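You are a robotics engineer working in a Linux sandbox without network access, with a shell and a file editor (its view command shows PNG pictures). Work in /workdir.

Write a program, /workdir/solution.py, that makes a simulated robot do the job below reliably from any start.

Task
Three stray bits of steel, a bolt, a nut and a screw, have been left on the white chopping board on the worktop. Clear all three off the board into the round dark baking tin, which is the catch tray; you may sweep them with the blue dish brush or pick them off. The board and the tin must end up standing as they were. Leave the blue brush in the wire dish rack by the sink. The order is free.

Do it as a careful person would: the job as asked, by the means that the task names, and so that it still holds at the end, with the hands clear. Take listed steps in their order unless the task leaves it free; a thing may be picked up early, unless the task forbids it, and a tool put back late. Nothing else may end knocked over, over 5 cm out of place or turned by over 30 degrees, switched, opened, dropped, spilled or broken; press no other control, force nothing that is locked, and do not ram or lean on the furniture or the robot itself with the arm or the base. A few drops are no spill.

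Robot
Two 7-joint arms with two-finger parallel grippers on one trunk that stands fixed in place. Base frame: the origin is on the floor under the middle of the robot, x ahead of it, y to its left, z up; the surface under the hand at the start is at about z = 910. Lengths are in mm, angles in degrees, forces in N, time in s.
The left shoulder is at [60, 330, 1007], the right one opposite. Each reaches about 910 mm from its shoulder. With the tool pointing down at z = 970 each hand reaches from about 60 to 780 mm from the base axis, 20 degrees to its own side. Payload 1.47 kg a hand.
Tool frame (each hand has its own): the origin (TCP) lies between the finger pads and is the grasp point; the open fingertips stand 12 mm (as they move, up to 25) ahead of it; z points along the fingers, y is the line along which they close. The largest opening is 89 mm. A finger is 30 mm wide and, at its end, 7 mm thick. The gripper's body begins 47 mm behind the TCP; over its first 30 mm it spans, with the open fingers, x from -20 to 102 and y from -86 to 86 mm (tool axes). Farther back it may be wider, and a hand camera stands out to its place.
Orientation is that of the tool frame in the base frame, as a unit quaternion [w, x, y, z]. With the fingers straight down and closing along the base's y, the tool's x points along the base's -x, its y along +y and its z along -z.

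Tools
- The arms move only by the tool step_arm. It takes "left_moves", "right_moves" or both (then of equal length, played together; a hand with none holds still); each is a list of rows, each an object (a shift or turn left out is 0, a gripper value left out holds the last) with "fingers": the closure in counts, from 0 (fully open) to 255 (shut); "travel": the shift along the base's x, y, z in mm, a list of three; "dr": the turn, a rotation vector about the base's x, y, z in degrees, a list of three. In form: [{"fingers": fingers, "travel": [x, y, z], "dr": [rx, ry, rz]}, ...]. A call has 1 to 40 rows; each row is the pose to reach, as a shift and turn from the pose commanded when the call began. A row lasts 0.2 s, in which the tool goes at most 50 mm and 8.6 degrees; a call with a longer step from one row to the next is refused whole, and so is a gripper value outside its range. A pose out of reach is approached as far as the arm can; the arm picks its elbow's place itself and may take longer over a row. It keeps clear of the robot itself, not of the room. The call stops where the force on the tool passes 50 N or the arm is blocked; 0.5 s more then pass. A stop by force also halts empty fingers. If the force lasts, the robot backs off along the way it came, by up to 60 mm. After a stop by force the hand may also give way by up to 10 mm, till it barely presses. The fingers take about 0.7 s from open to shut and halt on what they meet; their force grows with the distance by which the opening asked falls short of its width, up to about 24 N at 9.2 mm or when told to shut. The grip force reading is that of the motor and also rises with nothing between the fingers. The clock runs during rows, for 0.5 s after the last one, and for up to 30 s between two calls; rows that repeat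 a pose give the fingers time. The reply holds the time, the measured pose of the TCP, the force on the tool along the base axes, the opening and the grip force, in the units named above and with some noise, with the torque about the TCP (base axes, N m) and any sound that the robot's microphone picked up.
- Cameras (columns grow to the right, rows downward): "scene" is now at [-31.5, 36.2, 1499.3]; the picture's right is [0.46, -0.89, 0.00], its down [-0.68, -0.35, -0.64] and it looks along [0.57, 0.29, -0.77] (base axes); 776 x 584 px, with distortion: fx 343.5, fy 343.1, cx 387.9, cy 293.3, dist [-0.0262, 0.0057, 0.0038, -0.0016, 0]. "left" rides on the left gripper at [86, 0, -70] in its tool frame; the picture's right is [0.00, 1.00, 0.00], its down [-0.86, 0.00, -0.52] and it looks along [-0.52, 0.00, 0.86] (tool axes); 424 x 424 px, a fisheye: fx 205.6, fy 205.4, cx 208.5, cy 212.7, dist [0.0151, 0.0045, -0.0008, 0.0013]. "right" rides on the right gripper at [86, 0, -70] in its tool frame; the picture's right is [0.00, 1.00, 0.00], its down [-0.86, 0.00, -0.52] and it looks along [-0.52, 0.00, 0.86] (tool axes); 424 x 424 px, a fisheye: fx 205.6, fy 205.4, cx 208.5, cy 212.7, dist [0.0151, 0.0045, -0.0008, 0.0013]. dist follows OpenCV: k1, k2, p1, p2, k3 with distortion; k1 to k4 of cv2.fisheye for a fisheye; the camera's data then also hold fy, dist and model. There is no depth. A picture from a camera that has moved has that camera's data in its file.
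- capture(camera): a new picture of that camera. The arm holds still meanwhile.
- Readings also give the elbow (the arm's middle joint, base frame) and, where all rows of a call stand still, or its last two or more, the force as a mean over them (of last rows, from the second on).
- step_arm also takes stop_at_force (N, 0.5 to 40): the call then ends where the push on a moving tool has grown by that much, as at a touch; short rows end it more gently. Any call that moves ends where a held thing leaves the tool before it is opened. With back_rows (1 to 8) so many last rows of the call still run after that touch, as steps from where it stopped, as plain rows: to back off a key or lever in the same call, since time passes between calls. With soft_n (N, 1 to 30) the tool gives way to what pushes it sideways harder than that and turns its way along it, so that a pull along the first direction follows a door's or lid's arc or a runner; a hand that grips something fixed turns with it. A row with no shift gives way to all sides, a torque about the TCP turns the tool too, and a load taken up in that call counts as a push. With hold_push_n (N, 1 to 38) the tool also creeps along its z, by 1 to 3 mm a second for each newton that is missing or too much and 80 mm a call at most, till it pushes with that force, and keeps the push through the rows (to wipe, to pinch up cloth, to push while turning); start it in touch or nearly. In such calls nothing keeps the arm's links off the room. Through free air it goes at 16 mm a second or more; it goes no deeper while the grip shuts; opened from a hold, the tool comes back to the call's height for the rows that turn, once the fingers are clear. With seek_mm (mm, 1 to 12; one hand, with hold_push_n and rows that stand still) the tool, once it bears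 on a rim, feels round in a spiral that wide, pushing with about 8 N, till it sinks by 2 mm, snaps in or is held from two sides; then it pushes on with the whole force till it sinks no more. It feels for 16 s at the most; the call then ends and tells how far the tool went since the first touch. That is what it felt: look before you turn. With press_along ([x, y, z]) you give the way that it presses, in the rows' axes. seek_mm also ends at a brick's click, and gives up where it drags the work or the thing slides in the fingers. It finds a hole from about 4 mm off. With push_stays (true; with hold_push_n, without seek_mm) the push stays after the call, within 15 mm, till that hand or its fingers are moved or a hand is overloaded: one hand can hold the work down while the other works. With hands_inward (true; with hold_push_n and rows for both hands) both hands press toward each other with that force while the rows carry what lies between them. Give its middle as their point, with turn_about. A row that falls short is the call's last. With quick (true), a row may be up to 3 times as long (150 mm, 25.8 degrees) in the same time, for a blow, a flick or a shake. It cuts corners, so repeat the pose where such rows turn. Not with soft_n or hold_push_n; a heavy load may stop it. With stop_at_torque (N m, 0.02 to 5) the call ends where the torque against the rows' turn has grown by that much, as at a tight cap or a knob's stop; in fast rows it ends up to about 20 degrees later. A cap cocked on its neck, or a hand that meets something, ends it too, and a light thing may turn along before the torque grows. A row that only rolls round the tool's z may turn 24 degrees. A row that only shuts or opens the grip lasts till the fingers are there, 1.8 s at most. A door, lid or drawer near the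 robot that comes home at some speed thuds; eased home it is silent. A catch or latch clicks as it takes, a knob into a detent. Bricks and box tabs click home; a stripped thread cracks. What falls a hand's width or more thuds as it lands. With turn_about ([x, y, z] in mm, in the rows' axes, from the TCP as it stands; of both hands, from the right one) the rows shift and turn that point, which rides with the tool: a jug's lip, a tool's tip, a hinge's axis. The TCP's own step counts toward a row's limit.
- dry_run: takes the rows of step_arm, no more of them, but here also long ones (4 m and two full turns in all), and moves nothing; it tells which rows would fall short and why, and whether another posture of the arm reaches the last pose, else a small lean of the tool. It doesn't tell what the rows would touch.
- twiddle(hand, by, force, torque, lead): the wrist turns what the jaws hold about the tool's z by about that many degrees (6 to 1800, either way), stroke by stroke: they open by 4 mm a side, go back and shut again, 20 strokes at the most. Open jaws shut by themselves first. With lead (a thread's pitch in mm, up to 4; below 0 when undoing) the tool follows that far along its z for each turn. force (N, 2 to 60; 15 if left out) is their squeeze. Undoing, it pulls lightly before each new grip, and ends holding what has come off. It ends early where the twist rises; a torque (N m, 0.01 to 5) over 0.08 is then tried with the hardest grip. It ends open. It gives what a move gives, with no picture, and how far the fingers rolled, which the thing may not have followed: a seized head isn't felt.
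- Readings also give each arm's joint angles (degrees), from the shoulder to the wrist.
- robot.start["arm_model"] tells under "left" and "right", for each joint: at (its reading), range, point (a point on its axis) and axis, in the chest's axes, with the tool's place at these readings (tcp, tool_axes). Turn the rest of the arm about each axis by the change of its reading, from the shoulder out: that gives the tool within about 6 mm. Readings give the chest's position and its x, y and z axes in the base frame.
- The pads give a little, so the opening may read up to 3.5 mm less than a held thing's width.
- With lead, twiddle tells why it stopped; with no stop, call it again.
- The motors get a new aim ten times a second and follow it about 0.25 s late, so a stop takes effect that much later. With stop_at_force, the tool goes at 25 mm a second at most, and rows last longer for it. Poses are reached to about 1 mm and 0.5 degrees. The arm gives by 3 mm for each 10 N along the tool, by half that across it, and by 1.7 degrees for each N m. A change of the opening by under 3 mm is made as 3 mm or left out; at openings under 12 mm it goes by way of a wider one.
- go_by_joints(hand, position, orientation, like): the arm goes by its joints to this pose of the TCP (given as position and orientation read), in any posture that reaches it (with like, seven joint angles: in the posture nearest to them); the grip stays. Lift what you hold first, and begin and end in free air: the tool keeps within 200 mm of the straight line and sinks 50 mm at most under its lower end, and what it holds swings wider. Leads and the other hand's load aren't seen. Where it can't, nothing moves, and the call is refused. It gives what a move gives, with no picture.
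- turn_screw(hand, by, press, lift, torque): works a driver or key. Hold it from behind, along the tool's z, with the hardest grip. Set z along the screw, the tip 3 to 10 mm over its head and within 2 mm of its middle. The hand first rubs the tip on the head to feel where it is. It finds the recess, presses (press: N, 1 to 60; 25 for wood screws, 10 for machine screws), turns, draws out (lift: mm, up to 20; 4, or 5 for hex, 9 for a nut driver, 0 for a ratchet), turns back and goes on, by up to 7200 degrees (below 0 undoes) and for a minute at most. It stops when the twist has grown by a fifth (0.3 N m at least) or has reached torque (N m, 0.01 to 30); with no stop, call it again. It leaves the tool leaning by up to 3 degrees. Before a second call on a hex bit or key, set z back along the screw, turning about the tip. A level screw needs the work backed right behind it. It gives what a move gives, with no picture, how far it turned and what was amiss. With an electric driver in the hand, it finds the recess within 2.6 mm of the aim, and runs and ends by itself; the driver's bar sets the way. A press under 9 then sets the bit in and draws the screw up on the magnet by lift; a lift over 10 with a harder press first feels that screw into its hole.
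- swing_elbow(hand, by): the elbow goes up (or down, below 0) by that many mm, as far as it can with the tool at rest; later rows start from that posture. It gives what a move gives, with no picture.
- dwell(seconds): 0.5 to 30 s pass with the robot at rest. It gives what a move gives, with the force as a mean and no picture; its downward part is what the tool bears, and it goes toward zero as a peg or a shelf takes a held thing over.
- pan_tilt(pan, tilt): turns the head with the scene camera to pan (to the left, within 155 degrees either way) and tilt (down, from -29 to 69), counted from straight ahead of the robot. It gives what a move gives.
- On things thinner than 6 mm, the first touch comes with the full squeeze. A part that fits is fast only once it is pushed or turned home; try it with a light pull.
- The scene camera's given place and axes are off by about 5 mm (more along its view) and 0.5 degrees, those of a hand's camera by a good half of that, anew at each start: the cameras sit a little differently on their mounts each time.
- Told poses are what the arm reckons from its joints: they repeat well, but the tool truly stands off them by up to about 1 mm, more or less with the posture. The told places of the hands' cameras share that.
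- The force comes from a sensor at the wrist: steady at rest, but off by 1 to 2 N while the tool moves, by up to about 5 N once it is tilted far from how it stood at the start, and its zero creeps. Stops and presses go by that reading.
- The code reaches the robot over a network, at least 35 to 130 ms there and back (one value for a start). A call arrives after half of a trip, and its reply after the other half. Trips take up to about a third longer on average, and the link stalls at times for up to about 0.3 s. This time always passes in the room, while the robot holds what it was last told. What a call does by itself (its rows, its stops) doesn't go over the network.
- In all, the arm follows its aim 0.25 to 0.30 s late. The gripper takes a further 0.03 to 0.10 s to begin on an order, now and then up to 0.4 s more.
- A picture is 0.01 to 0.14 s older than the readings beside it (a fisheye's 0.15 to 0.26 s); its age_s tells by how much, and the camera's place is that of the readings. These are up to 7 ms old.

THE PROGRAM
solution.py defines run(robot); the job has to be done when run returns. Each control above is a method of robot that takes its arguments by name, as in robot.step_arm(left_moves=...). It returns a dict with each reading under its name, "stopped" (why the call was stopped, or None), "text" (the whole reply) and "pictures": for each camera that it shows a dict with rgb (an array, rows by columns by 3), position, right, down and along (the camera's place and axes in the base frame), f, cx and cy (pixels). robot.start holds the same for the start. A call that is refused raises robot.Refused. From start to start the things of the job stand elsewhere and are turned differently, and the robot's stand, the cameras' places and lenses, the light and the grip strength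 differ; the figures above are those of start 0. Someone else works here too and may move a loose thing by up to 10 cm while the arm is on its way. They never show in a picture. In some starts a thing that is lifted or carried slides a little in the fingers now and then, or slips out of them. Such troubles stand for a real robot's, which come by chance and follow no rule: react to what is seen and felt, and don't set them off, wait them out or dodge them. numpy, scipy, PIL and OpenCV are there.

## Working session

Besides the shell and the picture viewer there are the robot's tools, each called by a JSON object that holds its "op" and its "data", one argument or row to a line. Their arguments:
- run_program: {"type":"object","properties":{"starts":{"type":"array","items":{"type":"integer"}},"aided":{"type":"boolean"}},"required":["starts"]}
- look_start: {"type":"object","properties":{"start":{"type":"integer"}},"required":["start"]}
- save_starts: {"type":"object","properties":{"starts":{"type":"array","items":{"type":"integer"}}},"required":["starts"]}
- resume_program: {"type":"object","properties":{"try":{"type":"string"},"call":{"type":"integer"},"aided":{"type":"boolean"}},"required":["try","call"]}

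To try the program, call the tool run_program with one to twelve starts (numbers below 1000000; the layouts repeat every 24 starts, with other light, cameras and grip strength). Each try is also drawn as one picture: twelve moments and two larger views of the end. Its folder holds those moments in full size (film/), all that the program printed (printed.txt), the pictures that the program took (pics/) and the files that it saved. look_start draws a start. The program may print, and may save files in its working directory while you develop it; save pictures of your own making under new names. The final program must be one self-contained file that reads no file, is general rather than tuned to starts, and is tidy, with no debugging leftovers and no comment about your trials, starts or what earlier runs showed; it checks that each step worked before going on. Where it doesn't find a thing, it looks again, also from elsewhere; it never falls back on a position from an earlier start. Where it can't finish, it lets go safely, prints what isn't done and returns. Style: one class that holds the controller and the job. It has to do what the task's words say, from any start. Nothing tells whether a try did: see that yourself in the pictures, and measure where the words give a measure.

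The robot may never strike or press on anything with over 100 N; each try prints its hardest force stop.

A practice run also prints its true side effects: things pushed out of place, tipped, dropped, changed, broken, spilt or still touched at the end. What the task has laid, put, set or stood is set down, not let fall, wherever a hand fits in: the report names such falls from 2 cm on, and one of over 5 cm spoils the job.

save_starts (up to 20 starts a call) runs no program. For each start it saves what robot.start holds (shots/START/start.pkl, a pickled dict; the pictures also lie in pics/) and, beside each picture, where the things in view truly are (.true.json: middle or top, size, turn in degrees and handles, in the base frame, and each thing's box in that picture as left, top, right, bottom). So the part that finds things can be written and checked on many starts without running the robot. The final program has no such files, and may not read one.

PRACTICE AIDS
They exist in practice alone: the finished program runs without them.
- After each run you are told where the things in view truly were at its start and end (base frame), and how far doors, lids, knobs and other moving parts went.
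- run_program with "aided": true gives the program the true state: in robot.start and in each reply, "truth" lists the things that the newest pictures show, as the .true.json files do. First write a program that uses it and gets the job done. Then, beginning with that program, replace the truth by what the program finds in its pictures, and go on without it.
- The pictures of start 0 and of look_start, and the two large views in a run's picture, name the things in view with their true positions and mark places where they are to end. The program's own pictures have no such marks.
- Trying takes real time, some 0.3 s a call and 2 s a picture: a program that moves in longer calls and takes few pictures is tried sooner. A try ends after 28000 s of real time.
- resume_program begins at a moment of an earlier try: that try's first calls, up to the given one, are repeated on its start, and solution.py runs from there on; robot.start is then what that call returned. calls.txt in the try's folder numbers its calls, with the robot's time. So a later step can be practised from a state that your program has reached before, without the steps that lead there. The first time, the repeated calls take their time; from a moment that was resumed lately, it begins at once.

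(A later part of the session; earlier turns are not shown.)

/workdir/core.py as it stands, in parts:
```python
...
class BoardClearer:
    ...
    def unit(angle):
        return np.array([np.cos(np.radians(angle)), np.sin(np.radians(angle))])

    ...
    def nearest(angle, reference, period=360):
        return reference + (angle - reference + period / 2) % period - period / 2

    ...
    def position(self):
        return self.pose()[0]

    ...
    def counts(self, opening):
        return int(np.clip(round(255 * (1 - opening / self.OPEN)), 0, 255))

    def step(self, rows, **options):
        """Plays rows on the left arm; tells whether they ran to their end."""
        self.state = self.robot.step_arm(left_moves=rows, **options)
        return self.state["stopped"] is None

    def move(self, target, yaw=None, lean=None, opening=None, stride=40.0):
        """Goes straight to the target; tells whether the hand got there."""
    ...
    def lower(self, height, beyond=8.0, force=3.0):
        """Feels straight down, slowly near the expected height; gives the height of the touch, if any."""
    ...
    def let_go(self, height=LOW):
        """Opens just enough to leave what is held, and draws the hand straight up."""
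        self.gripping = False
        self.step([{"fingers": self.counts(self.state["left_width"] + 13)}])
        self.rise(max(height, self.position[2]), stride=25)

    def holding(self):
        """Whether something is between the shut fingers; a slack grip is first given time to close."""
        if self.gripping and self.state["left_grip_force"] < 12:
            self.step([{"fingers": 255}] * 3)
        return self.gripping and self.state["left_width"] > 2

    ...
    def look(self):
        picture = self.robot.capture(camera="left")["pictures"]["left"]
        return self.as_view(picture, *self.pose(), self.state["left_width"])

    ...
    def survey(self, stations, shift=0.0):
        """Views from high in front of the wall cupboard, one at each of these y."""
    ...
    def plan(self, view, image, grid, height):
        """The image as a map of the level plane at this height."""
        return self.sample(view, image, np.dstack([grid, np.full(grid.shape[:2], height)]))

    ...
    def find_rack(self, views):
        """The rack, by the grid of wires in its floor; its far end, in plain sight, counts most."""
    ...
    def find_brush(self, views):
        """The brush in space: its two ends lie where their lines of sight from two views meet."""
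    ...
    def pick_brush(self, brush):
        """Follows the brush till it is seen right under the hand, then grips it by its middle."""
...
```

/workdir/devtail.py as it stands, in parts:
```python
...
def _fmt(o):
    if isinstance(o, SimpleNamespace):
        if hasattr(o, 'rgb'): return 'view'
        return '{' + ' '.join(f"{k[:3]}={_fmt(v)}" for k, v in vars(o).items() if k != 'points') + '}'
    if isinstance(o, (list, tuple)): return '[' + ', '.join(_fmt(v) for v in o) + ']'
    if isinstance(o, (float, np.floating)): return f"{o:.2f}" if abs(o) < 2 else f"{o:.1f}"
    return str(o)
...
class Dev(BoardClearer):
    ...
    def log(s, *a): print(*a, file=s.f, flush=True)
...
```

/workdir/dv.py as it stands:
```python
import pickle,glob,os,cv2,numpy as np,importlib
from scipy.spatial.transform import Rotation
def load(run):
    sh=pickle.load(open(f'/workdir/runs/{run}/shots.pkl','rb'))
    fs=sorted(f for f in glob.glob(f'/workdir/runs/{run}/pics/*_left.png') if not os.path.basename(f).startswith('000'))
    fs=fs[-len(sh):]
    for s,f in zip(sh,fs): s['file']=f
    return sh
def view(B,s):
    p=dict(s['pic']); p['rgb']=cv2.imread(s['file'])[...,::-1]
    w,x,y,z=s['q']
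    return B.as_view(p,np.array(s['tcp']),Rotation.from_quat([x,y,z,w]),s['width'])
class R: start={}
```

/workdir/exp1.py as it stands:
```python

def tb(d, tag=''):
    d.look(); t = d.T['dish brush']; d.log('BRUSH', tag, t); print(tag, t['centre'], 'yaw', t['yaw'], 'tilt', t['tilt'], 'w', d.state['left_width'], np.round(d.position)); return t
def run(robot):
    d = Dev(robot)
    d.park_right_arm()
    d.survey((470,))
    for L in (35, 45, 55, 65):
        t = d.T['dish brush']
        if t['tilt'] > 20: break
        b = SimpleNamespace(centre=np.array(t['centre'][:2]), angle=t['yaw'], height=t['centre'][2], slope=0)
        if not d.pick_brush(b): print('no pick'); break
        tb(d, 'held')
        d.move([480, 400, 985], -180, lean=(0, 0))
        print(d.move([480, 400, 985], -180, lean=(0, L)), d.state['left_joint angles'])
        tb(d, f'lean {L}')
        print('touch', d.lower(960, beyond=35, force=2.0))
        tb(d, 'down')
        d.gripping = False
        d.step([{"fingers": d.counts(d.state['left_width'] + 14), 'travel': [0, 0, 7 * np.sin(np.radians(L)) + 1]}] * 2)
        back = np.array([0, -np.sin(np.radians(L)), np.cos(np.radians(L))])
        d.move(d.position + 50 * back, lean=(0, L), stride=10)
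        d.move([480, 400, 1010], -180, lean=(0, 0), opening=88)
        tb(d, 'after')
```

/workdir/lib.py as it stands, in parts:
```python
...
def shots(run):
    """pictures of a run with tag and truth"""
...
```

{"op": "run_program", "data": {
  "starts": [17],
  "aided": true
}}

```text
start 17: the program crashed; ended at 11 s after 3 calls; force stops 0; side effects: none; picture: runs/024_start17/film.png
truly, at the start (base frame, mm): bolt middle [550.0, 200.0, 926.0], turned -90.0 degrees; sandwich tin middle [490.0, -60.0, 933.0], turned -90.0 degrees; steel nut middle [470.0, 200.0, 924.0], turned -90.0 degrees; dish brush middle [488.0, 434.0, 930.0], turned -3.0 degrees; chopping board middle [510.0, 170.0, 915.0], turned 0.0 degrees
truly, at the end (base frame, mm): bolt middle [550.0, 200.0, 926.0], turned -90.0 degrees; sandwich tin middle [490.0, -60.0, 933.0], turned -90.0 degrees; steel nut middle [470.0, 200.0, 924.0], turned -90.0 degrees; steel screw middle [510.0, 130.0, 925.0], turned -90.0 degrees; dish brush middle [488.0, 434.0, 930.0], turned -3.0 degrees; dish rack top [540.0, 680.0, 941.0], turned 0.0 degrees; gas hob front left knob middle [410.0, -490.0, 929.0], turned to 0.0 degrees (shut 0.0, open 160.0); dish rack middle [531.0, 744.0, 973.0], turned 0.0 degrees; front left burner cap middle [515.0, -320.0, 940.0], turned -90.0 degrees; front left pan support middle [515.0, -320.0, 938.0], turned -90.0 degrees; gas hob back left knob middle [410.0, -556.0, 929.0], turned to 0.0 degrees (shut 0.0, open 160.0); dishwasher power button middle [354.0, 356.0, 794.0], slid to -0.0 (shut 0.0, open 3.0); kitchen roll middle [760.0, 366.0, 1043.0], turned -90.0 degrees; chopping board middle [510.0, 170.0, 915.0], turned 0.0 degrees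; gas hob back right knob middle [410.0, -622.0, 929.0], turned to 0.0 degrees (shut 0.0, open 160.0); oven function knob middle [345.0, -280.0, 792.0], turned to 0.0 degrees (shut 0.0, open 180.0)
truly, parts that move: gas hob front left knob turns from 0 (shut) to 160 (open) degrees: 0 at the start, 0 to 0 on the way, 0 at the end; gas hob back left knob turns from 0 (shut) to 160 (open) degrees: 0 at the start, 0 to 0 on the way, 0 at the end; gas hob back right knob turns from 0 (shut) to 160 (open) degrees: 0 at the start, 0 to 0 on the way, 0 at the end; oven function knob turns from 0 (shut) to 180 (open) degrees: 0 at the start, 0 to 0 on the way, 0 at the end; oven temperature knob turns from 0 (shut) to 260 (open) degrees: 0 at the start, 0 to 0 on the way, 0 at the end; dishwasher power button slides from 0 (shut) to 3 (open) mm: -0 at the start, -0 to -0 on the way, -0 at the end
Traceback (most recent call last):
  File "solution.py", line 839, in run
    if not d.pick_brush(b): print('no pick'); break
           ~~~~~~~~~~~~^^^
  File "solution.py", line 816, in g
    t0 = time.process_time(); r = f(s, *a, **k); s.log(name, '->', _fmt(r), f"({time.process_time()-t0:.1f}s)")
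                                  ~^^^^^^^^^^^^
  File "solution.py", line 696, in pick_brush
    opening, height = 51, self.OVER_RIM if self.beyond_rack(brush.centre) <= 10 else self.LOW + 7
                                           ~~~~~~~~~~~~~~~~^^^^^^^^^^^^^^
  File "solution.py", line 670, in beyond_rack
    return self.beyond_edge(points, self.rack.centre, self.rack.angle, self.RACK_HALF)
                                    ^^^^^^^^^^^^^^^^
AttributeError: 'NoneType' object has no attribute 'centre'
```

```bash
cd /workdir; sed -i 's/    d.survey((470,))/    d.rack = d.find_rack(d.survey(d.RACK_STATIONS)); d.survey((470,))/' exp1.py; cat core.py devtail.py exp1.py > solution.py
```

```text
(no output)
```

{"op": "run_program", "data": {
  "starts": [17],
  "aided": true
}}

```text
start 17: the program ran to its end; ended at 119 s after 82 calls; force stops 0; side effects: none; picture: runs/025_start17/film.png
truly, at the start (base frame, mm): bolt middle [550.0, 200.0, 926.0], turned -90.0 degrees; sandwich tin middle [490.0, -60.0, 933.0], turned -90.0 degrees; steel nut middle [470.0, 200.0, 924.0], turned -90.0 degrees; dish brush middle [488.0, 434.0, 930.0], turned -3.0 degrees; chopping board middle [510.0, 170.0, 915.0], turned 0.0 degrees
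truly, at the end (base frame, mm): bolt middle [550.0, 200.0, 926.0], turned -90.0 degrees; sandwich tin middle [490.0, -60.0, 933.0], turned -90.0 degrees; steel nut middle [470.0, 200.0, 924.0], turned -90.0 degrees; steel screw middle [510.0, 130.0, 925.0], turned -90.0 degrees; dish brush middle [471.0, 413.0, 930.0], turned 2.0 degrees; dish rack top [540.0, 680.0, 941.0], turned 0.0 degrees; chopping board middle [510.0, 170.0, 915.0], turned 0.0 degrees; dishwasher power button middle [354.0, 356.0, 794.0], slid to -0.0 (shut 0.0, open 3.0); kitchen roll middle [760.0, 366.0, 1043.0], turned -90.0 degrees; kitchen roll holder middle [775.0, 355.0, 1084.0], turned -90.0 degrees; gas hob front left knob middle [410.0, -490.0, 929.0], turned to 0.0 degrees (shut 0.0, open 160.0); dish rack middle [531.0, 744.0, 973.0], turned 0.0 degrees; front left burner cap middle [515.0, -320.0, 940.0], turned -90.0 degrees; front left pan support middle [515.0, -320.0, 938.0], turned -90.0 degrees; gas hob back left knob middle [410.0, -556.0, 929.0], turned to 0.0 degrees (shut 0.0, open 160.0); gas hob back right knob middle [410.0, -622.0, 929.0], turned to 0.0 degrees (shut 0.0, open 160.0)
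truly, parts that move: gas hob front left knob turns from 0 (shut) to 160 (open) degrees: 0 at the start, 0 to 0 on the way, 0 at the end; gas hob back left knob turns from 0 (shut) to 160 (open) degrees: 0 at the start, 0 to 0 on the way, 0 at the end; gas hob back right knob turns from 0 (shut) to 160 (open) degrees: 0 at the start, 0 to 0 on the way, 0 at the end; oven function knob turns from 0 (shut) to 180 (open) degrees: 0 at the start, 0 to 0 on the way, 0 at the end; oven temperature knob turns from 0 (shut) to 260 (open) degrees: 0 at the start, 0 to 0 on the way, 0 at the end; tap lever turns from 0 (shut) to 60 (open) degrees: -0 at the start, -0 to -0 on the way, -0 at the end; tap spout turns from 0 (shut) to 100 (open) degrees: 0 at the start, 0 to 0 on the way, 0 at the end; dishwasher power button slides from 0 (shut) to 3 (open) mm: -0 at the start, -0 to -0 on the way, -0 at the end
held [488.0, 433.0, 995.0] yaw -3.0 tilt 0 w 19.6 [ 493.  432. 1002.]
True [36.8, -7.7, -27.8, 125.8, -40.4, 72.8, 25.8]
lean 35 [475.0, 405.0, 980.0] yaw 1.0 tilt 35 w 19.6 [480. 400. 985.]
touch 939.4
down [475.0, 405.0, 935.0] yaw 1.0 tilt 35 w 19.6 [480. 400. 939.]
after [476.0, 414.0, 930.0] yaw 3.0 tilt 0 w 88.0 [ 480.  400. 1010.]
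held [475.0, 414.0, 995.0] yaw 3.0 tilt 1 w 19.2 [ 483.  413. 1002.]
True [32.7, -4.0, -20.1, 125.6, -46.5, 76.7, 31.5]
lean 45 [473.0, 406.0, 981.0] yaw 1.0 tilt 44 w 19.2 [481. 400. 985.]
touch 941.1
down [473.0, 406.0, 937.0] yaw 1.0 tilt 44 w 19.2 [480. 401. 941.]
after [473.0, 419.0, 930.0] yaw 0.0 tilt 4 w 88.0 [ 480.  400. 1010.]
held [472.0, 419.0, 995.0] yaw -1.0 tilt 4 w 19.6 [ 478.  418. 1002.]
True [29.3, -0.5, -12.8, 125.9, -52.8, 81.6, 37.8]
lean 55 [474.0, 406.0, 982.0] yaw 0.0 tilt 51 w 19.6 [480. 399. 986.]
touch 942.2
down [474.0, 406.0, 939.0] yaw -1.0 tilt 51 w 19.6 [480. 400. 942.]
after [475.0, 431.0, 930.0] yaw 6.0 tilt 0 w 88.4 [ 481.  400. 1010.]
held [474.0, 431.0, 995.0] yaw 6.0 tilt 0 w 19.6 [ 480.  430. 1002.]
True [25.9, 4.4, -6.3, 125.2, -58.3, 87.6, 43.4]
lean 65 [475.0, 407.0, 983.0] yaw 1.0 tilt 65 w 19.6 [481. 400. 985.]
touch 946.1
down [475.0, 408.0, 944.0] yaw 1.0 tilt 64 w 19.6 [481. 400. 946.]
after [471.0, 413.0, 930.0] yaw 2.0 tilt 0 w 87.6 [ 480.  400. 1010.]
```

View /workdir/runs/025_start17/film.png

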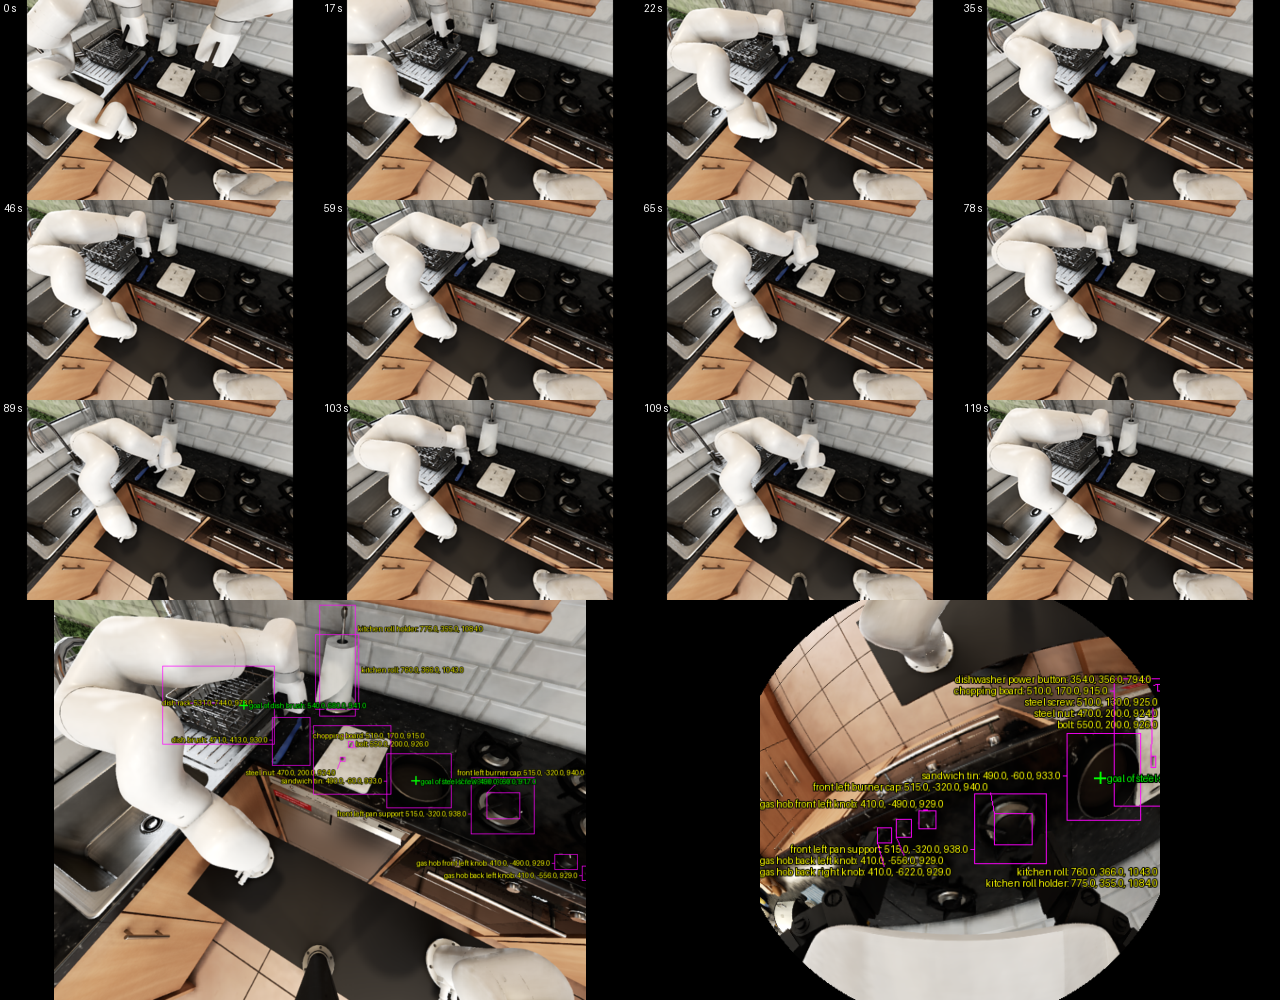

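```bash
cd /workdir; tail -32 runs/025_start17/log.txt | cut -c1-230
```

```text
  95.5 l n4 [474.6, 431.8, 1002.4] F [-0.2, -0.6, 0.2] w 51.6 0.1 J [ 19 -11 -31 121  -6  68  -3] Ez 1303  
  pic 18 look/pick_brush/g
refind_brush -> {cen=[480.8 430.2] ang=4.2 len=212.9 wid=38.2 hei=930.0 slo=0} (0.0s)
cramped -> False (0.0s)
  96.9 l n4 [480.6, 430.0, 1001.3] F [-0.2, -0.2, -0.1] w 51.6 0.0 J [ 20 -10 -31 120  -6  69  -4] Ez 1303  
  99.7 l n5 [480.9, 430.0, 946.8] F [-0.3, -0.2, 0.1] w 51.6 0.0 J [ 19  -6 -31 126  -4  59  -6] Ez 1303  
  102.7 l n19 [480.6, 429.8, 931.9] F [-0.5, 0.1, 0.7] w 51.6 0.0 J [ 19  -5 -31 128  -4  57  -6] Ez 1303 stopped in row 13 (left hand): the force on the tool changed by as much as was asked; the commanded pose now lies on the 
lower -> 931.9 (0.0s)
  104.1 l n2 [480.8, 429.6, 936.4] F [0.0, -0.7, 1.8] w 19.6 28.2 J [ 19  -6 -31 128  -4  58  -6] Ez 1303  
grip -> True (0.0s)
  105.5 l n4 [480.2, 429.7, 1001.8] F [-0.3, -0.2, -0.8] w 19.6 28.2 J [ 18 -10 -30 120  -5  68  -5] Ez 1303  
pick_brush -> True (0.0s)
   MOVED dish brush [475.0, 431.0, 930.0] [474.0, 431.0, 995.0] 6.0 0
  pic 19 look/tb/run
BRUSH held {'name': 'dish brush', 'centre': [474.0, 431.0, 995.0], 'size': [250.0, 50.0, 39.0], 'yaw': 6.0, 'tilt': 0, 'foot_top_z': [975.0, 1016.0], 'handles': [[410.0, 423.0, 988.0]]}
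  106.5 l n1 [480.0, 399.9, 985.4] F [-0.3, -0.3, -0.6] w 19.6 28.2 J [ 20 -10 -28 123  -5  66  -5] Ez 1304  
  108.8 l n9 [480.7, 400.0, 984.6] F [-0.8, 0.2, 0.5] w 19.6 27.9 J [ 26   4  -6 125 -58  88  43] Ez 1295  
   MOVED dish brush [474.0, 431.0, 995.0] [475.0, 407.0, 983.0] 1.0 65
  pic 20 look/tb/run
BRUSH lean 65 {'name': 'dish brush', 'centre': [475.0, 407.0, 983.0], 'size': [250.0, 50.0, 39.0], 'yaw': 1.0, 'tilt': 65, 'foot_top_z': [948.0, 1017.0], 'handles': [[410.0, 412.0, 978.0]]}
  110.2 l n2 [480.5, 400.5, 966.6] F [-0.8, 0.5, 0.5] w 19.6 27.5 J [ 26   6  -6 126 -58  86  45] Ez 1293  
  113.9 l n28 [480.7, 400.5, 946.1] F [-1.1, 0.6, 1.7] w 19.6 27.7 J [ 25   8  -6 127 -58  84  47] Ez 1289 stopped in row 16 (left hand): the force on the tool changed by as much as was asked; the commanded pose now lies on the 
lower -> 946.1 (0.0s)
   MOVED dish brush [475.0, 407.0, 983.0] [475.0, 408.0, 944.0] 1.0 64
  pic 21 look/tb/run
BRUSH down {'name': 'dish brush', 'centre': [475.0, 408.0, 944.0], 'size': [250.0, 50.0, 39.0], 'yaw': 1.0, 'tilt': 64, 'foot_top_z': [910.0, 979.0], 'handles': [[410.0, 413.0, 939.0]]}
  115.0 l n2 [480.2, 400.6, 953.3] F [-0.9, 0.5, 0.6] w 34.1 0.0 J [ 26   8  -6 127 -59  85  47] Ez 1291  
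  116.5 l n5 [480.1, 355.0, 974.3] F [-0.9, 0.4, 1.0] w 34.1 0.1 J [ 29   8  -3 122 -55  91  46] Ez 1289  
  118.9 l n9 [480.4, 399.5, 1009.9] F [-0.3, -0.2, -0.1] w 87.6 0.0 J [ 16 -11 -24 120  -5  70  -6] Ez 1304  
   MOVED dish brush [475.0, 408.0, 944.0] [471.0, 413.0, 930.0] 2.0 0
  pic 22 look/tb/run
BRUSH after {'name': 'dish brush', 'centre': [471.0, 413.0, 930.0], 'size': [250.0, 50.0, 39.0], 'yaw': 2.0, 'tilt': 0, 'foot_top_z': [910.0, 949.0], 'handles': [[406.0, 410.0, 923.0]]}
```

```bash
cd /workdir; cat > exp2.py <<'E'

def tb(d, tag=''):
    d.look(); t = d.T['dish brush']; d.log('BRUSH', tag, t); print(tag, t['centre'], 'yaw', t['yaw'], 'tilt', t['tilt'], 'hd', t['handles'][0], 'w', d.state['left_width'], np.round(d.position)); return t
def cycle(d, L1, L2, spot=(480, 400), w=40):
    t = d.T['dish brush']; c = np.array(t['centre'][:2]); a = d.nearest(t['yaw'], 0, 180)
    hd = np.array(t['handles'][0][:2]); 
    side = d.unit(a + 90); s, co = np.sin(np.radians(L1)), np.cos(np.radians(L1))
    aim = c - side * s * 18
    d.move([*aim, 990], a - 180, lean=L1 * side, opening=w)
    z = d.lower(910 + 24 * co + 27 * abs(s), beyond=15)
    q = np.array([*(side * co * np.sign(L1)), abs(s)])
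    d.gripping = True; d.picked_at = d.position, -180
    shift = -q * (w - 19) / 2 * (L1 != 0) + [0, 0, 2.5]
    d.step([{"travel": [0, 0, 2.5]}, {"travel": (shift * 0.6).tolist(), "fingers": d.counts(26)}, {"travel": shift.tolist(), "fingers": 255}])
    d.holding()
    d.move([*d.position[:2], 985], lean=L1 * side, stride=20)
    tb(d, f'held {L1}')
    d.move([*spot, 985], -180, lean=(0, L2))
    d.lower(955, beyond=35, force=2.0)
    tb(d, f'down {L2}')
    d.gripping = False
    d.step([{"fingers": d.counts(d.state['left_width'] + 14), 'travel': [0, 0, 7 * abs(np.sin(np.radians(L2))) + 1]}] * 2)
    back = np.array([0, -np.sin(np.radians(L2)), np.cos(np.radians(L2))])
    d.move(d.position + 50 * back, lean=(0, L2), stride=10)
    d.move([*spot, 1010], -180, lean=(0, 0), opening=88)
    return tb(d, 'after')
def run(robot):
    d = Dev(robot)
    d.look()
    cycle(d, -30, 72)
    cycle(d, 0, 72)
    cycle(d, -20, 72)
    cycle(d, -20, 72)
E
cat core.py devtail.py exp2.py > solution.py; tail -3 runs/025_start17/calls.txt
```

```text
80 116.5 s step_arm
81 118.9 s step_arm
82 119.0 s capture
```

{"op": "resume_program", "data": {
  "try": "025_start17",
  "call": 82,
  "aided": true
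}}

```text
start 17: the program ran to its end; ended at 205 s after 57 calls; force stops 0; side effects: none; picture: runs/026_start17/film.png
truly, at the start (base frame, mm): bolt middle [550.0, 200.0, 926.0], turned -90.0 degrees; sandwich tin middle [490.0, -60.0, 933.0], turned -90.0 degrees; steel nut middle [470.0, 200.0, 924.0], turned -90.0 degrees; dish brush middle [488.0, 434.0, 930.0], turned -3.0 degrees; chopping board middle [510.0, 170.0, 915.0], turned 0.0 degrees
truly, at the end (base frame, mm): bolt middle [550.0, 200.0, 926.0], turned -90.0 degrees; sandwich tin middle [490.0, -60.0, 933.0], turned -90.0 degrees; steel nut middle [470.0, 200.0, 924.0], turned -90.0 degrees; steel screw middle [510.0, 130.0, 925.0], turned -90.0 degrees; dish brush middle [478.0, 430.0, 930.0], turned 1.0 degrees; dish rack top [540.0, 680.0, 941.0], turned 0.0 degrees; chopping board middle [510.0, 170.0, 915.0], turned 0.0 degrees; dishwasher power button middle [354.0, 356.0, 794.0], slid to -0.0 (shut 0.0, open 3.0); kitchen roll middle [760.0, 366.0, 1043.0], turned -90.0 degrees; kitchen roll holder middle [775.0, 355.0, 1084.0], turned -90.0 degrees; gas hob front left knob middle [410.0, -490.0, 929.0], turned to 0.0 degrees (shut 0.0, open 160.0); dish rack middle [531.0, 744.0, 973.0], turned 0.0 degrees; front left burner cap middle [515.0, -320.0, 940.0], turned -90.0 degrees; front left pan support middle [515.0, -320.0, 938.0], turned -90.0 degrees; gas hob back left knob middle [410.0, -556.0, 929.0], turned to 0.0 degrees (shut 0.0, open 160.0); gas hob back right knob middle [410.0, -622.0, 929.0], turned to 0.0 degrees (shut 0.0, open 160.0)
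truly, parts that move: gas hob front left knob turns from 0 (shut) to 160 (open) degrees: 0 at the start, 0 to 0 on the way, 0 at the end; gas hob back left knob turns from 0 (shut) to 160 (open) degrees: 0 at the start, 0 to 0 on the way, 0 at the end; gas hob back right knob turns from 0 (shut) to 160 (open) degrees: 0 at the start, 0 to 0 on the way, 0 at the end; oven function knob turns from 0 (shut) to 180 (open) degrees: 0 at the start, 0 to 0 on the way, 0 at the end; oven temperature knob turns from 0 (shut) to 260 (open) degrees: 0 at the start, 0 to 0 on the way, 0 at the end; tap lever turns from 0 (shut) to 60 (open) degrees: -0 at the start, -0 to -0 on the way, -0 at the end; tap spout turns from 0 (shut) to 100 (open) degrees: 0 at the start, 0 to 0 on the way, 0 at the end; dishwasher power button slides from 0 (shut) to 3 (open) mm: -0 at the start, -0 to -0 on the way, -0 at the end
held -30 [469.0, 426.0, 967.0] yaw 7.0 tilt 1 hd [405.0, 417.0, 960.0] w 20.0 [471. 431. 981.]
down 72 [479.0, 415.0, 953.0] yaw -1.0 tilt 103 hd [415.0, 423.0, 947.0] w 20.0 [480. 400. 954.]
after [482.0, 452.0, 930.0] yaw -3.0 tilt 0 hd [417.0, 455.0, 923.0] w 88.0 [ 481.  400. 1010.]
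held 0 [482.0, 453.0, 980.0] yaw -3.0 tilt 1 hd [417.0, 456.0, 973.0] w 20.0 [482. 452. 985.]
down 72 [480.0, 406.0, 954.0] yaw 0.0 tilt 71 hd [415.0, 412.0, 951.0] w 20.0 [480. 400. 954.]
after [465.0, 365.0, 930.0] yaw 21.0 tilt 4 hd [405.0, 340.0, 923.0] w 88.0 [ 480.  400. 1010.]
held -20 [459.0, 377.0, 971.0] yaw 22.0 tilt 4 hd [400.0, 352.0, 965.0] w 20.8 [459. 380. 983.]
down 72 [480.0, 413.0, 953.0] yaw 2.0 tilt 90 hd [415.0, 417.0, 950.0] w 20.8 [481. 400. 954.]
after [480.0, 445.0, 930.0] yaw 8.0 tilt 4 hd [416.0, 435.0, 923.0] w 87.6 [ 480.  401. 1010.]
held -20 [478.0, 458.0, 973.0] yaw 9.0 tilt 5 hd [414.0, 446.0, 967.0] w 20.8 [478. 460. 984.]
down 72 [480.0, 412.0, 952.0] yaw 0.0 tilt 87 hd [415.0, 418.0, 950.0] w 20.8 [480. 400. 954.]
after [478.0, 430.0, 930.0] yaw 1.0 tilt 4 hd [413.0, 428.0, 923.0] w 88.0 [ 480.  400. 1010.]
```

```bash
cd /workdir; python - <<'E'
s=open('exp2.py').read()
s=s[:s.index('def run(')]+'''
def weigh(d):
    r = [d.robot.r.dwell(seconds=0.5) for _ in range(16)]
    return np.mean([x['left_wrist_force'] + x['left_moment'] for x in r], axis=0)
def run(robot):
    d = Dev(robot)
    d.step([{'fingers': 0}])
    views = d.survey(d.RACK_STATIONS); d.rack = d.find_rack(views); b = d.find_brush(views); print(_fmt(b))
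    print(d.pick_brush(b)); tb(d, 'held')
    d.move([480, 490, 1105], -180); d.move([480, 490, 985], -180); tb(d, 'out')
    a = weigh(d)
    d.lower(935, beyond=20); tb(d, 'down'); d.let_go(985); tb(d, 'free')
    np.set_printoptions(precision=4); print(a - weigh(d)); np.set_printoptions(precision=1)
    for L in (60, 60, 60): cycle(d, 0, L, (480, 490))
'''
open('exp3.py','w').write(s)
E
cat core.py devtail.py exp3.py > solution.py
```

```text
(no output)
```

{"op": "resume_program", "data": {
  "try": "019_start15",
  "call": 24,
  "aided": true
}}

```text
start 15: the program ran to its end; ended at 166 s after 96 calls; force stops 0; side effects: none; picture: runs/027_start15/film.png
truly, at the start (base frame, mm): bolt middle [628.0, 320.0, 926.0], turned -90.0 degrees; sandwich tin middle [487.0, 28.0, 933.0], turned 152.0 degrees; steel nut middle [548.0, 320.0, 924.0], turned -90.0 degrees; steel screw middle [588.0, 250.0, 925.0], turned -90.0 degrees; dish brush middle [628.0, 486.0, 930.0], turned 16.0 degrees; dish rack top [590.0, 730.0, 941.0], turned 0.0 degrees; chopping board middle [588.0, 290.0, 915.0], turned 0.0 degrees; dishwasher power button middle [404.0, 406.0, 794.0], slid to -0.0 (shut 0.0, open 3.0); dishwasher start button middle [404.0, 95.0, 794.0], slid to -0.0 (shut 0.0, open 3.0); dishwasher programme button middle [404.0, 151.0, 794.0], slid to -0.0 (shut 0.0, open 3.0); dish rack middle [581.0, 794.0, 973.0], turned 0.0 degrees
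truly, at the end (base frame, mm): bolt middle [628.0, 320.0, 926.0], turned -90.0 degrees; sandwich tin middle [487.0, 28.0, 933.0], turned 152.0 degrees; steel nut middle [548.0, 320.0, 924.0], turned -90.0 degrees; steel screw middle [588.0, 250.0, 925.0], turned -90.0 degrees; dish brush middle [469.0, 505.0, 929.0], turned 4.0 degrees; dishwasher power button middle [404.0, 406.0, 794.0], slid to -0.0 (shut 0.0, open 3.0); chopping board middle [588.0, 290.0, 915.0], turned 0.0 degrees; dish rack middle [581.0, 794.0, 973.0], turned 0.0 degrees; gas hob front left knob middle [460.0, -440.0, 929.0], turned to 0.0 degrees (shut 0.0, open 160.0); gas hob back left knob middle [460.0, -506.0, 929.0], turned to 0.0 degrees (shut 0.0, open 160.0); kitchen roll middle [838.0, 486.0, 1043.0], turned -90.0 degrees; gas hob back right knob middle [460.0, -572.0, 929.0], turned to 0.0 degrees (shut 0.0, open 160.0); kitchen roll holder middle [853.0, 475.0, 1084.0], turned -90.0 degrees; front left burner cap middle [565.0, -270.0, 940.0], turned -90.0 degrees; front left pan support middle [565.0, -270.0, 938.0], turned -90.0 degrees; oven temperature knob middle [395.0, -405.0, 792.0], turned to 0.0 degrees (shut 0.0, open 260.0)
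truly, parts that move: dishwasher power button slides from 0 (shut) to 3 (open) mm: -0 at the start, -0 to -0 on the way, -0 at the end; dishwasher start button slides from 0 (shut) to 3 (open) mm: -0 at the start, -0 to -0 on the way, -0 at the end; dishwasher programme button slides from 0 (shut) to 3 (open) mm: -0 at the start, -0 to -0 on the way, -0 at the end; tap lever turns from 0 (shut) to 60 (open) degrees: -0 at the start, -0 to -0 on the way, -0 at the end; gas hob front left knob turns from 0 (shut) to 160 (open) degrees: 0 at the start, 0 to 0 on the way, 0 at the end; gas hob back left knob turns from 0 (shut) to 160 (open) degrees: 0 at the start, 0 to 0 on the way, 0 at the end; gas hob back right knob turns from 0 (shut) to 160 (open) degrees: 0 at the start, 0 to 0 on the way, 0 at the end; tap spout turns from 0 (shut) to 100 (open) degrees: 0 at the start, 0 to 0 on the way, 0 at the end
{cen=[588.5 747.4] hei=964.2 ang=-173.4 slo=0.00 mis=12.8}
True
held [590.0, 748.0, 1090.0] yaw 8.0 tilt 1 hd [526.0, 738.0, 1084.0] w 20.8 [ 588.  745. 1104.]
out [481.0, 491.0, 970.0] yaw 0.0 tilt 13 hd [416.0, 489.0, 977.0] w 20.8 [481. 490. 984.]
down [481.0, 491.0, 929.0] yaw -1.0 tilt 6 hd [416.0, 491.0, 923.0] w 20.4 [481. 490. 940.]
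free [481.0, 489.0, 929.0] yaw -1.0 tilt 0 hd [416.0, 490.0, 923.0] w 33.2 [480. 490. 985.]
[-0.2562 -0.0875 -0.7     0.0194 -0.0181 -0.0044]
held 0 [481.0, 490.0, 978.0] yaw -2.0 tilt 2 hd [417.0, 491.0, 972.0] w 20.4 [482. 489. 986.]
down 60 [480.0, 496.0, 941.0] yaw -1.0 tilt 59 hd [415.0, 502.0, 936.0] w 20.4 [480. 490. 944.]
after [477.0, 524.0, 929.0] yaw 9.0 tilt 4 hd [413.0, 513.0, 922.0] w 87.6 [ 480.  490. 1010.]
held 0 [477.0, 525.0, 979.0] yaw 9.0 tilt 4 hd [413.0, 514.0, 972.0] w 20.4 [477. 524. 986.]
down 60 [480.0, 497.0, 941.0] yaw -1.0 tilt 56 hd [416.0, 503.0, 937.0] w 20.4 [480. 491. 944.]
after [478.0, 524.0, 929.0] yaw 9.0 tilt 4 hd [414.0, 513.0, 923.0] w 88.4 [ 481.  490. 1010.]
held 0 [478.0, 525.0, 978.0] yaw 8.0 tilt 3 hd [414.0, 514.0, 972.0] w 20.4 [477. 524. 986.]
down 60 [477.0, 499.0, 947.0] yaw 5.0 tilt 58 hd [412.0, 498.0, 947.0] w 19.9 [481. 490. 952.]
after [469.0, 505.0, 929.0] yaw 4.0 tilt 1 hd [405.0, 499.0, 922.0] w 88.0 [ 480.  490. 1011.]
```

```bash
cd /workdir; for r in $(grep -l "MOVED dish brush" runs/0[01]*/log.txt); do python - "$r" <<'E'
import sys,re
t=0;out=[]
for l in open(sys.argv[1]):
    m=re.match(r'  (\d+\.\d) [lr] n',l)
    if m: t=m.group(1)
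    if 'MOVED dish brush' in l:
        p=l.split()
        try:
            if float(p[-1])>30: out.append(f"t={t} "+' '.join(p[6:]))
        except: pass
if out: print(sys.argv[1].split('/')[1],' | '.join(out[:4]))
E
done
```

```text
010_start56 t=294.5 [424.0, 623.0, 921.0] -1.0 151 | t=327.6 [423.0, 598.0, 928.0] -7.0 104 | t=335.2 [394.0, 477.0, 922.0] -32.0 142 | t=379.6 [506.0, 684.0, 955.0] -7.0 142
010_start57 t=215.6 [491.0, 618.0, 923.0] -2.0 123
010_start59 t=239.2 [560.0, 718.0, 954.0] 10.0 138
011_start55 t=41.5 [546.0, 421.0, 922.0] 32.0 142 | t=84.4 [600.0, 738.0, 953.0] -7.0 142
011_start56 t=42.8 [415.0, 624.0, 920.0] -5.0 142 | t=77.3 [415.0, 620.0, 920.0] -1.0 142
012_start58 t=42.7 [467.0, 572.0, 921.0] -2.0 145 | t=339.3 [466.0, 569.0, 921.0] -4.0 159
```

```bash
cd /workdir; cat > evup.py <<'E'
import glob,sys,numpy as np,cv2,pickle
from dv import *
import core
B=core.BoardClearer(R)
rows=[]
for r in sorted(glob.glob('runs/0[12]*/shots.pkl')):
    run=r.split('/')[1]
    try: sh=load(run)
    except Exception as e: continue
    for i,s in enumerate(sh):
        t=s['truth'].get('dish brush')
        if not t or 'file' not in s or not any(k in s['tag'] for k in ('put_brush','pick_brush')) or t['centre'][2]>975: continue
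        v=view(B,s); c=np.array(t['centre'][:2]); a=t['yaw']
        grid=B.grid(c,200,2)
        blue,seen=B.plan(v,B.blue(v),grid,t['centre'][2]+10)
        head=c+100*B.unit(a)
        hs=seen[np.linalg.norm(grid-head,axis=2)<25].mean()
        dia=4*cv2.distanceTransform((blue>0.5).astype(np.uint8),cv2.DIST_L2,5).max()
        off=(v.eye[:2]-head)@B.unit(a+90); ob=np.degrees(np.arctan2(off,v.eye[2]-t['centre'][2]))
        rows.append((run,i,s['tag'].split('/')[1],t['tilt'],t['centre'][2],round(ob),round(dia),round(hs,2)))
pickle.dump(rows,open('viz/up.pkl','wb'))
for r in rows:
    if r[3]>30: print(r)
for tag in ('pick_brush','survey'):
  for lo,hi in ((900,945),(945,980)):
    u=np.array([r[5:] for r in rows if r[3]<=30 and r[2]==tag and lo<r[4]<hi and abs(r[5])<30])
    if len(u): print(tag,lo,len(u),np.percentile(u[:,1],[0,1,5,25,50,100]), 'seen', np.percentile(u[u[:,2]>0.9,1],[0,1,5,25,50,100]))
E
python evup.py
```

```text
('010_start56', 80, 'survey', 151, 921.0, 13, 16, np.float64(1.0))
('010_start56', 81, 'survey', 151, 921.0, 29, 17, np.float64(1.0))
('010_start56', 82, 'survey', 151, 921.0, -13, 24, np.float64(1.0))
('010_start56', 83, 'survey', 151, 921.0, -35, 0, np.float64(0.0))
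('010_start56', 92, 'pick_brush', 104, 928.0, 11, 16, np.float64(1.0))
('010_start56', 93, 'survey', 142, 922.0, 35, 25, np.float64(1.0))
('010_start56', 94, 'survey', 142, 922.0, 45, 14, np.float64(1.0))
('010_start56', 95, 'survey', 142, 922.0, 14, 22, np.float64(1.0))
('010_start56', 96, 'survey', 142, 922.0, -9, 26, np.float64(1.0))
('010_start56', 97, 'pick_brush', 142, 922.0, 6, 23, np.float64(1.0))
('010_start56', 98, 'survey', 142, 955.0, 0, 24, np.float64(1.0))
('010_start56', 99, 'survey', 142, 955.0, 21, 24, np.float64(1.0))
('010_start57', 46, 'survey', 123, 923.0, 13, 20, np.float64(1.0))
('010_start57', 47, 'survey', 123, 923.0, 30, 8, np.float64(1.0))
('010_start57', 48, 'survey', 123, 923.0, -12, 20, np.float64(1.0))
('010_start57', 49, 'survey', 123, 923.0, -35, 6, np.float64(0.01))
('010_start57', 50, 'survey', 123, 923.0, 13, 24, np.float64(1.0))
('010_start57', 51, 'survey', 123, 923.0, 30, 20, np.float64(1.0))
('010_start57', 52, 'survey', 123, 923.0, -12, 20, np.float64(1.0))
('010_start57', 53, 'survey', 123, 923.0, -35, 8, np.float64(0.01))
('010_start57', 54, 'pick_brush', 123, 923.0, -7, 20, np.float64(1.0))
('010_start57', 55, 'survey', 123, 923.0, 13, 24, np.float64(1.0))
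('010_start57', 56, 'survey', 123, 923.0, 30, 20, np.float64(1.0))
('010_start57', 57, 'survey', 123, 923.0, -13, 20, np.float64(1.0))
('010_start57', 58, 'survey', 123, 923.0, -35, 8, np.float64(0.03))
('010_start57', 59, 'pick_brush', 123, 923.0, -7, 20, np.float64(1.0))
('010_start57', 60, 'survey', 123, 923.0, 13, 24, np.float64(1.0))
('010_start57', 61, 'survey', 123, 923.0, 29, 20, np.float64(1.0))
('010_start57', 62, 'survey', 123, 923.0, -12, 20, np.float64(1.0))
('010_start57', 63, 'survey', 123, 923.0, -35, 6, np.float64(0.01))
('010_start57', 64, 'pick_brush', 123, 923.0, -7, 20, np.float64(1.0))
('010_start57', 65, 'survey', 123, 923.0, 13, 24, np.float64(1.0))
('010_start57', 66, 'survey', 123, 923.0, 30, 20, np.float64(1.0))
('010_start57', 67, 'survey', 123, 923.0, -12, 20, np.float64(1.0))
('010_start57', 68, 'survey', 123, 923.0, -35, 6, np.float64(0.03))
('010_start57', 69, 'pick_brush', 123, 923.0, -6, 20, np.float64(1.0))
('010_start57', 70, 'survey', 123, 923.0, 13, 24, np.float64(1.0))
('010_start57', 71, 'survey', 123, 923.0, 29, 22, np.float64(1.0))
('010_start57', 72, 'survey', 123, 923.0, -13, 20, np.float64(1.0))
('010_start57', 73, 'survey', 123, 923.0, -35, 4, np.float64(0.0))
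('010_start57', 74, 'pick_brush', 123, 923.0, -6, 20, np.float64(1.0))
('010_start57', 75, 'survey', 123, 923.0, 13, 26, np.float64(1.0))
('010_start57', 76, 'survey', 123, 923.0, 30, 22, np.float64(1.0))
('010_start57', 77, 'survey', 123, 923.0, -12, 20, np.float64(1.0))
('010_start57', 78, 'survey', 123, 923.0, -35, 4, np.float64(0.0))
('010_start57', 79, 'pick_brush', 123, 923.0, -7, 20, np.float64(1.0))
('010_start59', 57, 'survey', 138, 954.0, -2, 24, np.float64(1.0))
('010_start59', 58, 'survey', 138, 954.0, 18, 26, np.float64(1.0))
('011_start55', 5, 'survey', 142, 922.0, 43, 22, np.float64(0.74))
('011_start55', 6, 'survey', 142, 922.0, 50, 23, np.float64(0.79))
('011_start55', 7, 'survey', 142, 922.0, 32, 22, np.float64(1.0))
('011_start55', 8, 'survey', 142, 922.0, 14, 22, np.float64(1.0))
('011_start55', 9, 'pick_brush', 142, 922.0, 6, 23, np.float64(1.0))
('011_start55', 10, 'survey', 142, 953.0, -13, 24, np.float64(1.0))
('011_start55', 11, 'survey', 142, 953.0, 8, 24, np.float64(1.0))
('011_start56', 5, 'survey', 142, 920.0, 13, 16, np.float64(1.0))
('011_start56', 6, 'survey', 142, 920.0, 29, 14, np.float64(1.0))
('011_start56', 7, 'survey', 142, 920.0, -13, 24, np.float64(1.0))
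('011_start56', 8, 'survey', 142, 920.0, -35, 0, np.float64(0.0))
('011_start56', 9, 'survey', 142, 920.0, 13, 20, np.float64(1.0))
('011_start56', 10, 'survey', 142, 920.0, 30, 12, np.float64(1.0))
('011_start56', 11, 'survey', 142, 920.0, -12, 24, np.float64(1.0))
('011_start56', 12, 'survey', 142, 920.0, -34, 0, np.float64(0.0))
('011_start56', 17, 'survey', 142, 920.0, 13, 21, np.float64(1.0))
('011_start56', 18, 'survey', 142, 920.0, 30, 16, np.float64(1.0))
('011_start56', 19, 'survey', 142, 920.0, -12, 24, np.float64(1.0))
('011_start56', 20, 'survey', 142, 920.0, -34, 0, np.float64(0.0))
('011_start56', 25, 'survey', 142, 920.0, 14, 20, np.float64(1.0))
('011_start56', 26, 'survey', 142, 920.0, 30, 12, np.float64(1.0))
('011_start56', 27, 'survey', 142, 920.0, -12, 24, np.float64(1.0))
('011_start56', 28, 'survey', 142, 920.0, -34, 0, np.float64(0.0))
('011_start56', 33, 'survey', 142, 920.0, 14, 20, np.float64(1.0))
('011_start56', 34, 'survey', 142, 920.0, 30, 11, np.float64(1.0))
('011_start56', 35, 'survey', 142, 920.0, -12, 22, np.float64(1.0))
('011_start56', 36, 'survey', 142, 920.0, -34, 0, np.float64(0.0))
('011_start56', 41, 'survey', 142, 920.0, 14, 21, np.float64(1.0))
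('011_start56', 42, 'survey', 142, 920.0, 30, 12, np.float64(1.0))
('011_start56', 43, 'survey', 142, 920.0, -12, 24, np.float64(1.0))
('011_start56', 44, 'survey', 142, 920.0, -34, 0, np.float64(0.0))
('011_start56', 49, 'survey', 142, 920.0, 14, 21, np.float64(1.0))
('011_start56', 50, 'survey', 142, 920.0, 30, 12, np.float64(1.0))
('011_start56', 51, 'survey', 142, 920.0, -12, 24, np.float64(1.0))
('011_start56', 52, 'survey', 142, 920.0, -34, 0, np.float64(0.0))
('012_start58', 5, 'survey', 145, 921.0, 21, 13, np.float64(1.0))
('012_start58', 6, 'survey', 145, 921.0, 36, 20, np.float64(1.0))
('012_start58', 7, 'survey', 145, 921.0, -4, 24, np.float64(1.0))
('012_start58', 8, 'survey', 145, 921.0, -28, 20, np.float64(0.84))
('012_start58', 17, 'survey', 145, 921.0, 21, 13, np.float64(1.0))
('012_start58', 18, 'survey', 145, 921.0, 36, 20, np.float64(1.0))
('012_start58', 19, 'survey', 145, 921.0, -4, 25, np.float64(1.0))
('012_start58', 20, 'survey', 145, 921.0, -28, 20, np.float64(0.87))
('012_start58', 21, 'survey', 145, 921.0, 21, 13, np.float64(1.0))
('012_start58', 22, 'survey', 145, 921.0, 36, 20, np.float64(1.0))
('012_start58', 23, 'survey', 145, 921.0, -4, 24, np.float64(1.0))
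('012_start58', 24, 'survey', 145, 921.0, -28, 20, np.float64(0.83))
('012_start58', 33, 'survey', 145, 921.0, 21, 12, np.float64(1.0))
('012_start58', 34, 'survey', 145, 921.0, 36, 20, np.float64(1.0))
('012_start58', 35, 'survey', 145, 921.0, -4, 24, np.float64(1.0))
('012_start58', 36, 'survey', 145, 921.0, -28, 20, np.float64(0.82))
('012_start58', 37, 'survey', 146, 921.0, 21, 12, np.float64(1.0))
('012_start58', 38, 'survey', 146, 921.0, 36, 20, np.float64(1.0))
('012_start58', 39, 'survey', 146, 921.0, -4, 24, np.float64(1.0))
('012_start58', 40, 'survey', 146, 921.0, -28, 20, np.float64(0.81))
('012_start58', 41, 'survey', 146, 921.0, 22, 12, np.float64(1.0))
('012_start58', 42, 'survey', 146, 921.0, 36, 22, np.float64(1.0))
('012_start58', 43, 'survey', 146, 921.0, -4, 24, np.float64(1.0))
('012_start58', 44, 'survey', 146, 921.0, -28, 20, np.float64(0.86))
('012_start58', 45, 'survey', 159, 921.0, 22, 14, np.float64(1.0))
('012_start58', 46, 'survey', 159, 921.0, 36, 21, np.float64(1.0))
('012_start58', 47, 'survey', 159, 921.0, -3, 26, np.float64(1.0))
('012_start58', 48, 'survey', 159, 921.0, -28, 20, np.float64(0.93))
pick_brush 900 72 [22. 22. 23. 26. 29. 44.] seen [22. 22. 23. 26. 29. 44.]
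pick_brush 945 1 [40. 40. 40. 40. 40. 40.] seen [40. 40. 40. 40. 40. 40.]
survey 900 239 [11.  11.  12.  36.5 39.  44. ] seen [11. 11. 12. 38. 39. 44.]
survey 945 58 [32. 32. 34. 38. 39. 43.] seen [32. 32. 34. 38. 39. 43.]
```

```bash
cd /workdir; python - <<'E'
import pickle,numpy as np,cv2
from dv import *
import core
B=core.BoardClearer(R)
rows=pickle.load(open('viz/up.pkl','rb'))
pk=[r for r in rows if r[3]<=30 and r[2]=='pick_brush' and r[6]<27][::12][:4]
sv=[r for r in rows if r[3]<=30 and r[2]=='survey' and r[6]<33 and abs(r[5])<30]
print(len(sv),sorted(set(r[0] for r in sv)))
sv=sv[::max(1,len(sv)//4)][:4]
tp=[r for r in rows if r[3]>30 and (r[2]=='pick_brush' or r[4]>945)]
tp=[tp[0],tp[1],tp[2],tp[-1]]
out=[]
for grp in (pk,sv,tp):
    ims=[]
    for r in grp:
        s=load(r[0])[r[1]]; v=view(B,s); im=v.rgb[...,::-1].astype(np.uint8).copy()
        cs,_=cv2.findContours(B.blue(v).astype(np.uint8),cv2.RETR_LIST,cv2.CHAIN_APPROX_NONE); cv2.drawContours(im,cs,-1,(0,255,255),1)
        cv2.putText(im,str(r[:2]+r[3:4]+r[6:7]),(5,415),0,0.5,(0,255,0),1); ims.append(im)
    out.append(np.hstack(ims))
cv2.imwrite('viz/a.png',np.vstack(out))
E
```

```text
44 ['010_start60', '011_start58', '011_start60', '012_start56', '013_start56', '016_start48', '016_start78', '018_start96']Traceback (most recent call last):
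  File "<stdin>", line 20, in <module>
    return _nx.concatenate(arrs, 0, dtype=dtype, casting=casting)
           ~~~~~~~~~~~~~~~^^^^^^^^^^^^^^^^^^^^^^^^^^^^^^^^^^^^^^^
ValueError: all the input array dimensions except for the concatenation axis must match exactly, but along dimension 1, the array at index 0 has size 1272 and the array at index 1 has size 1696
```

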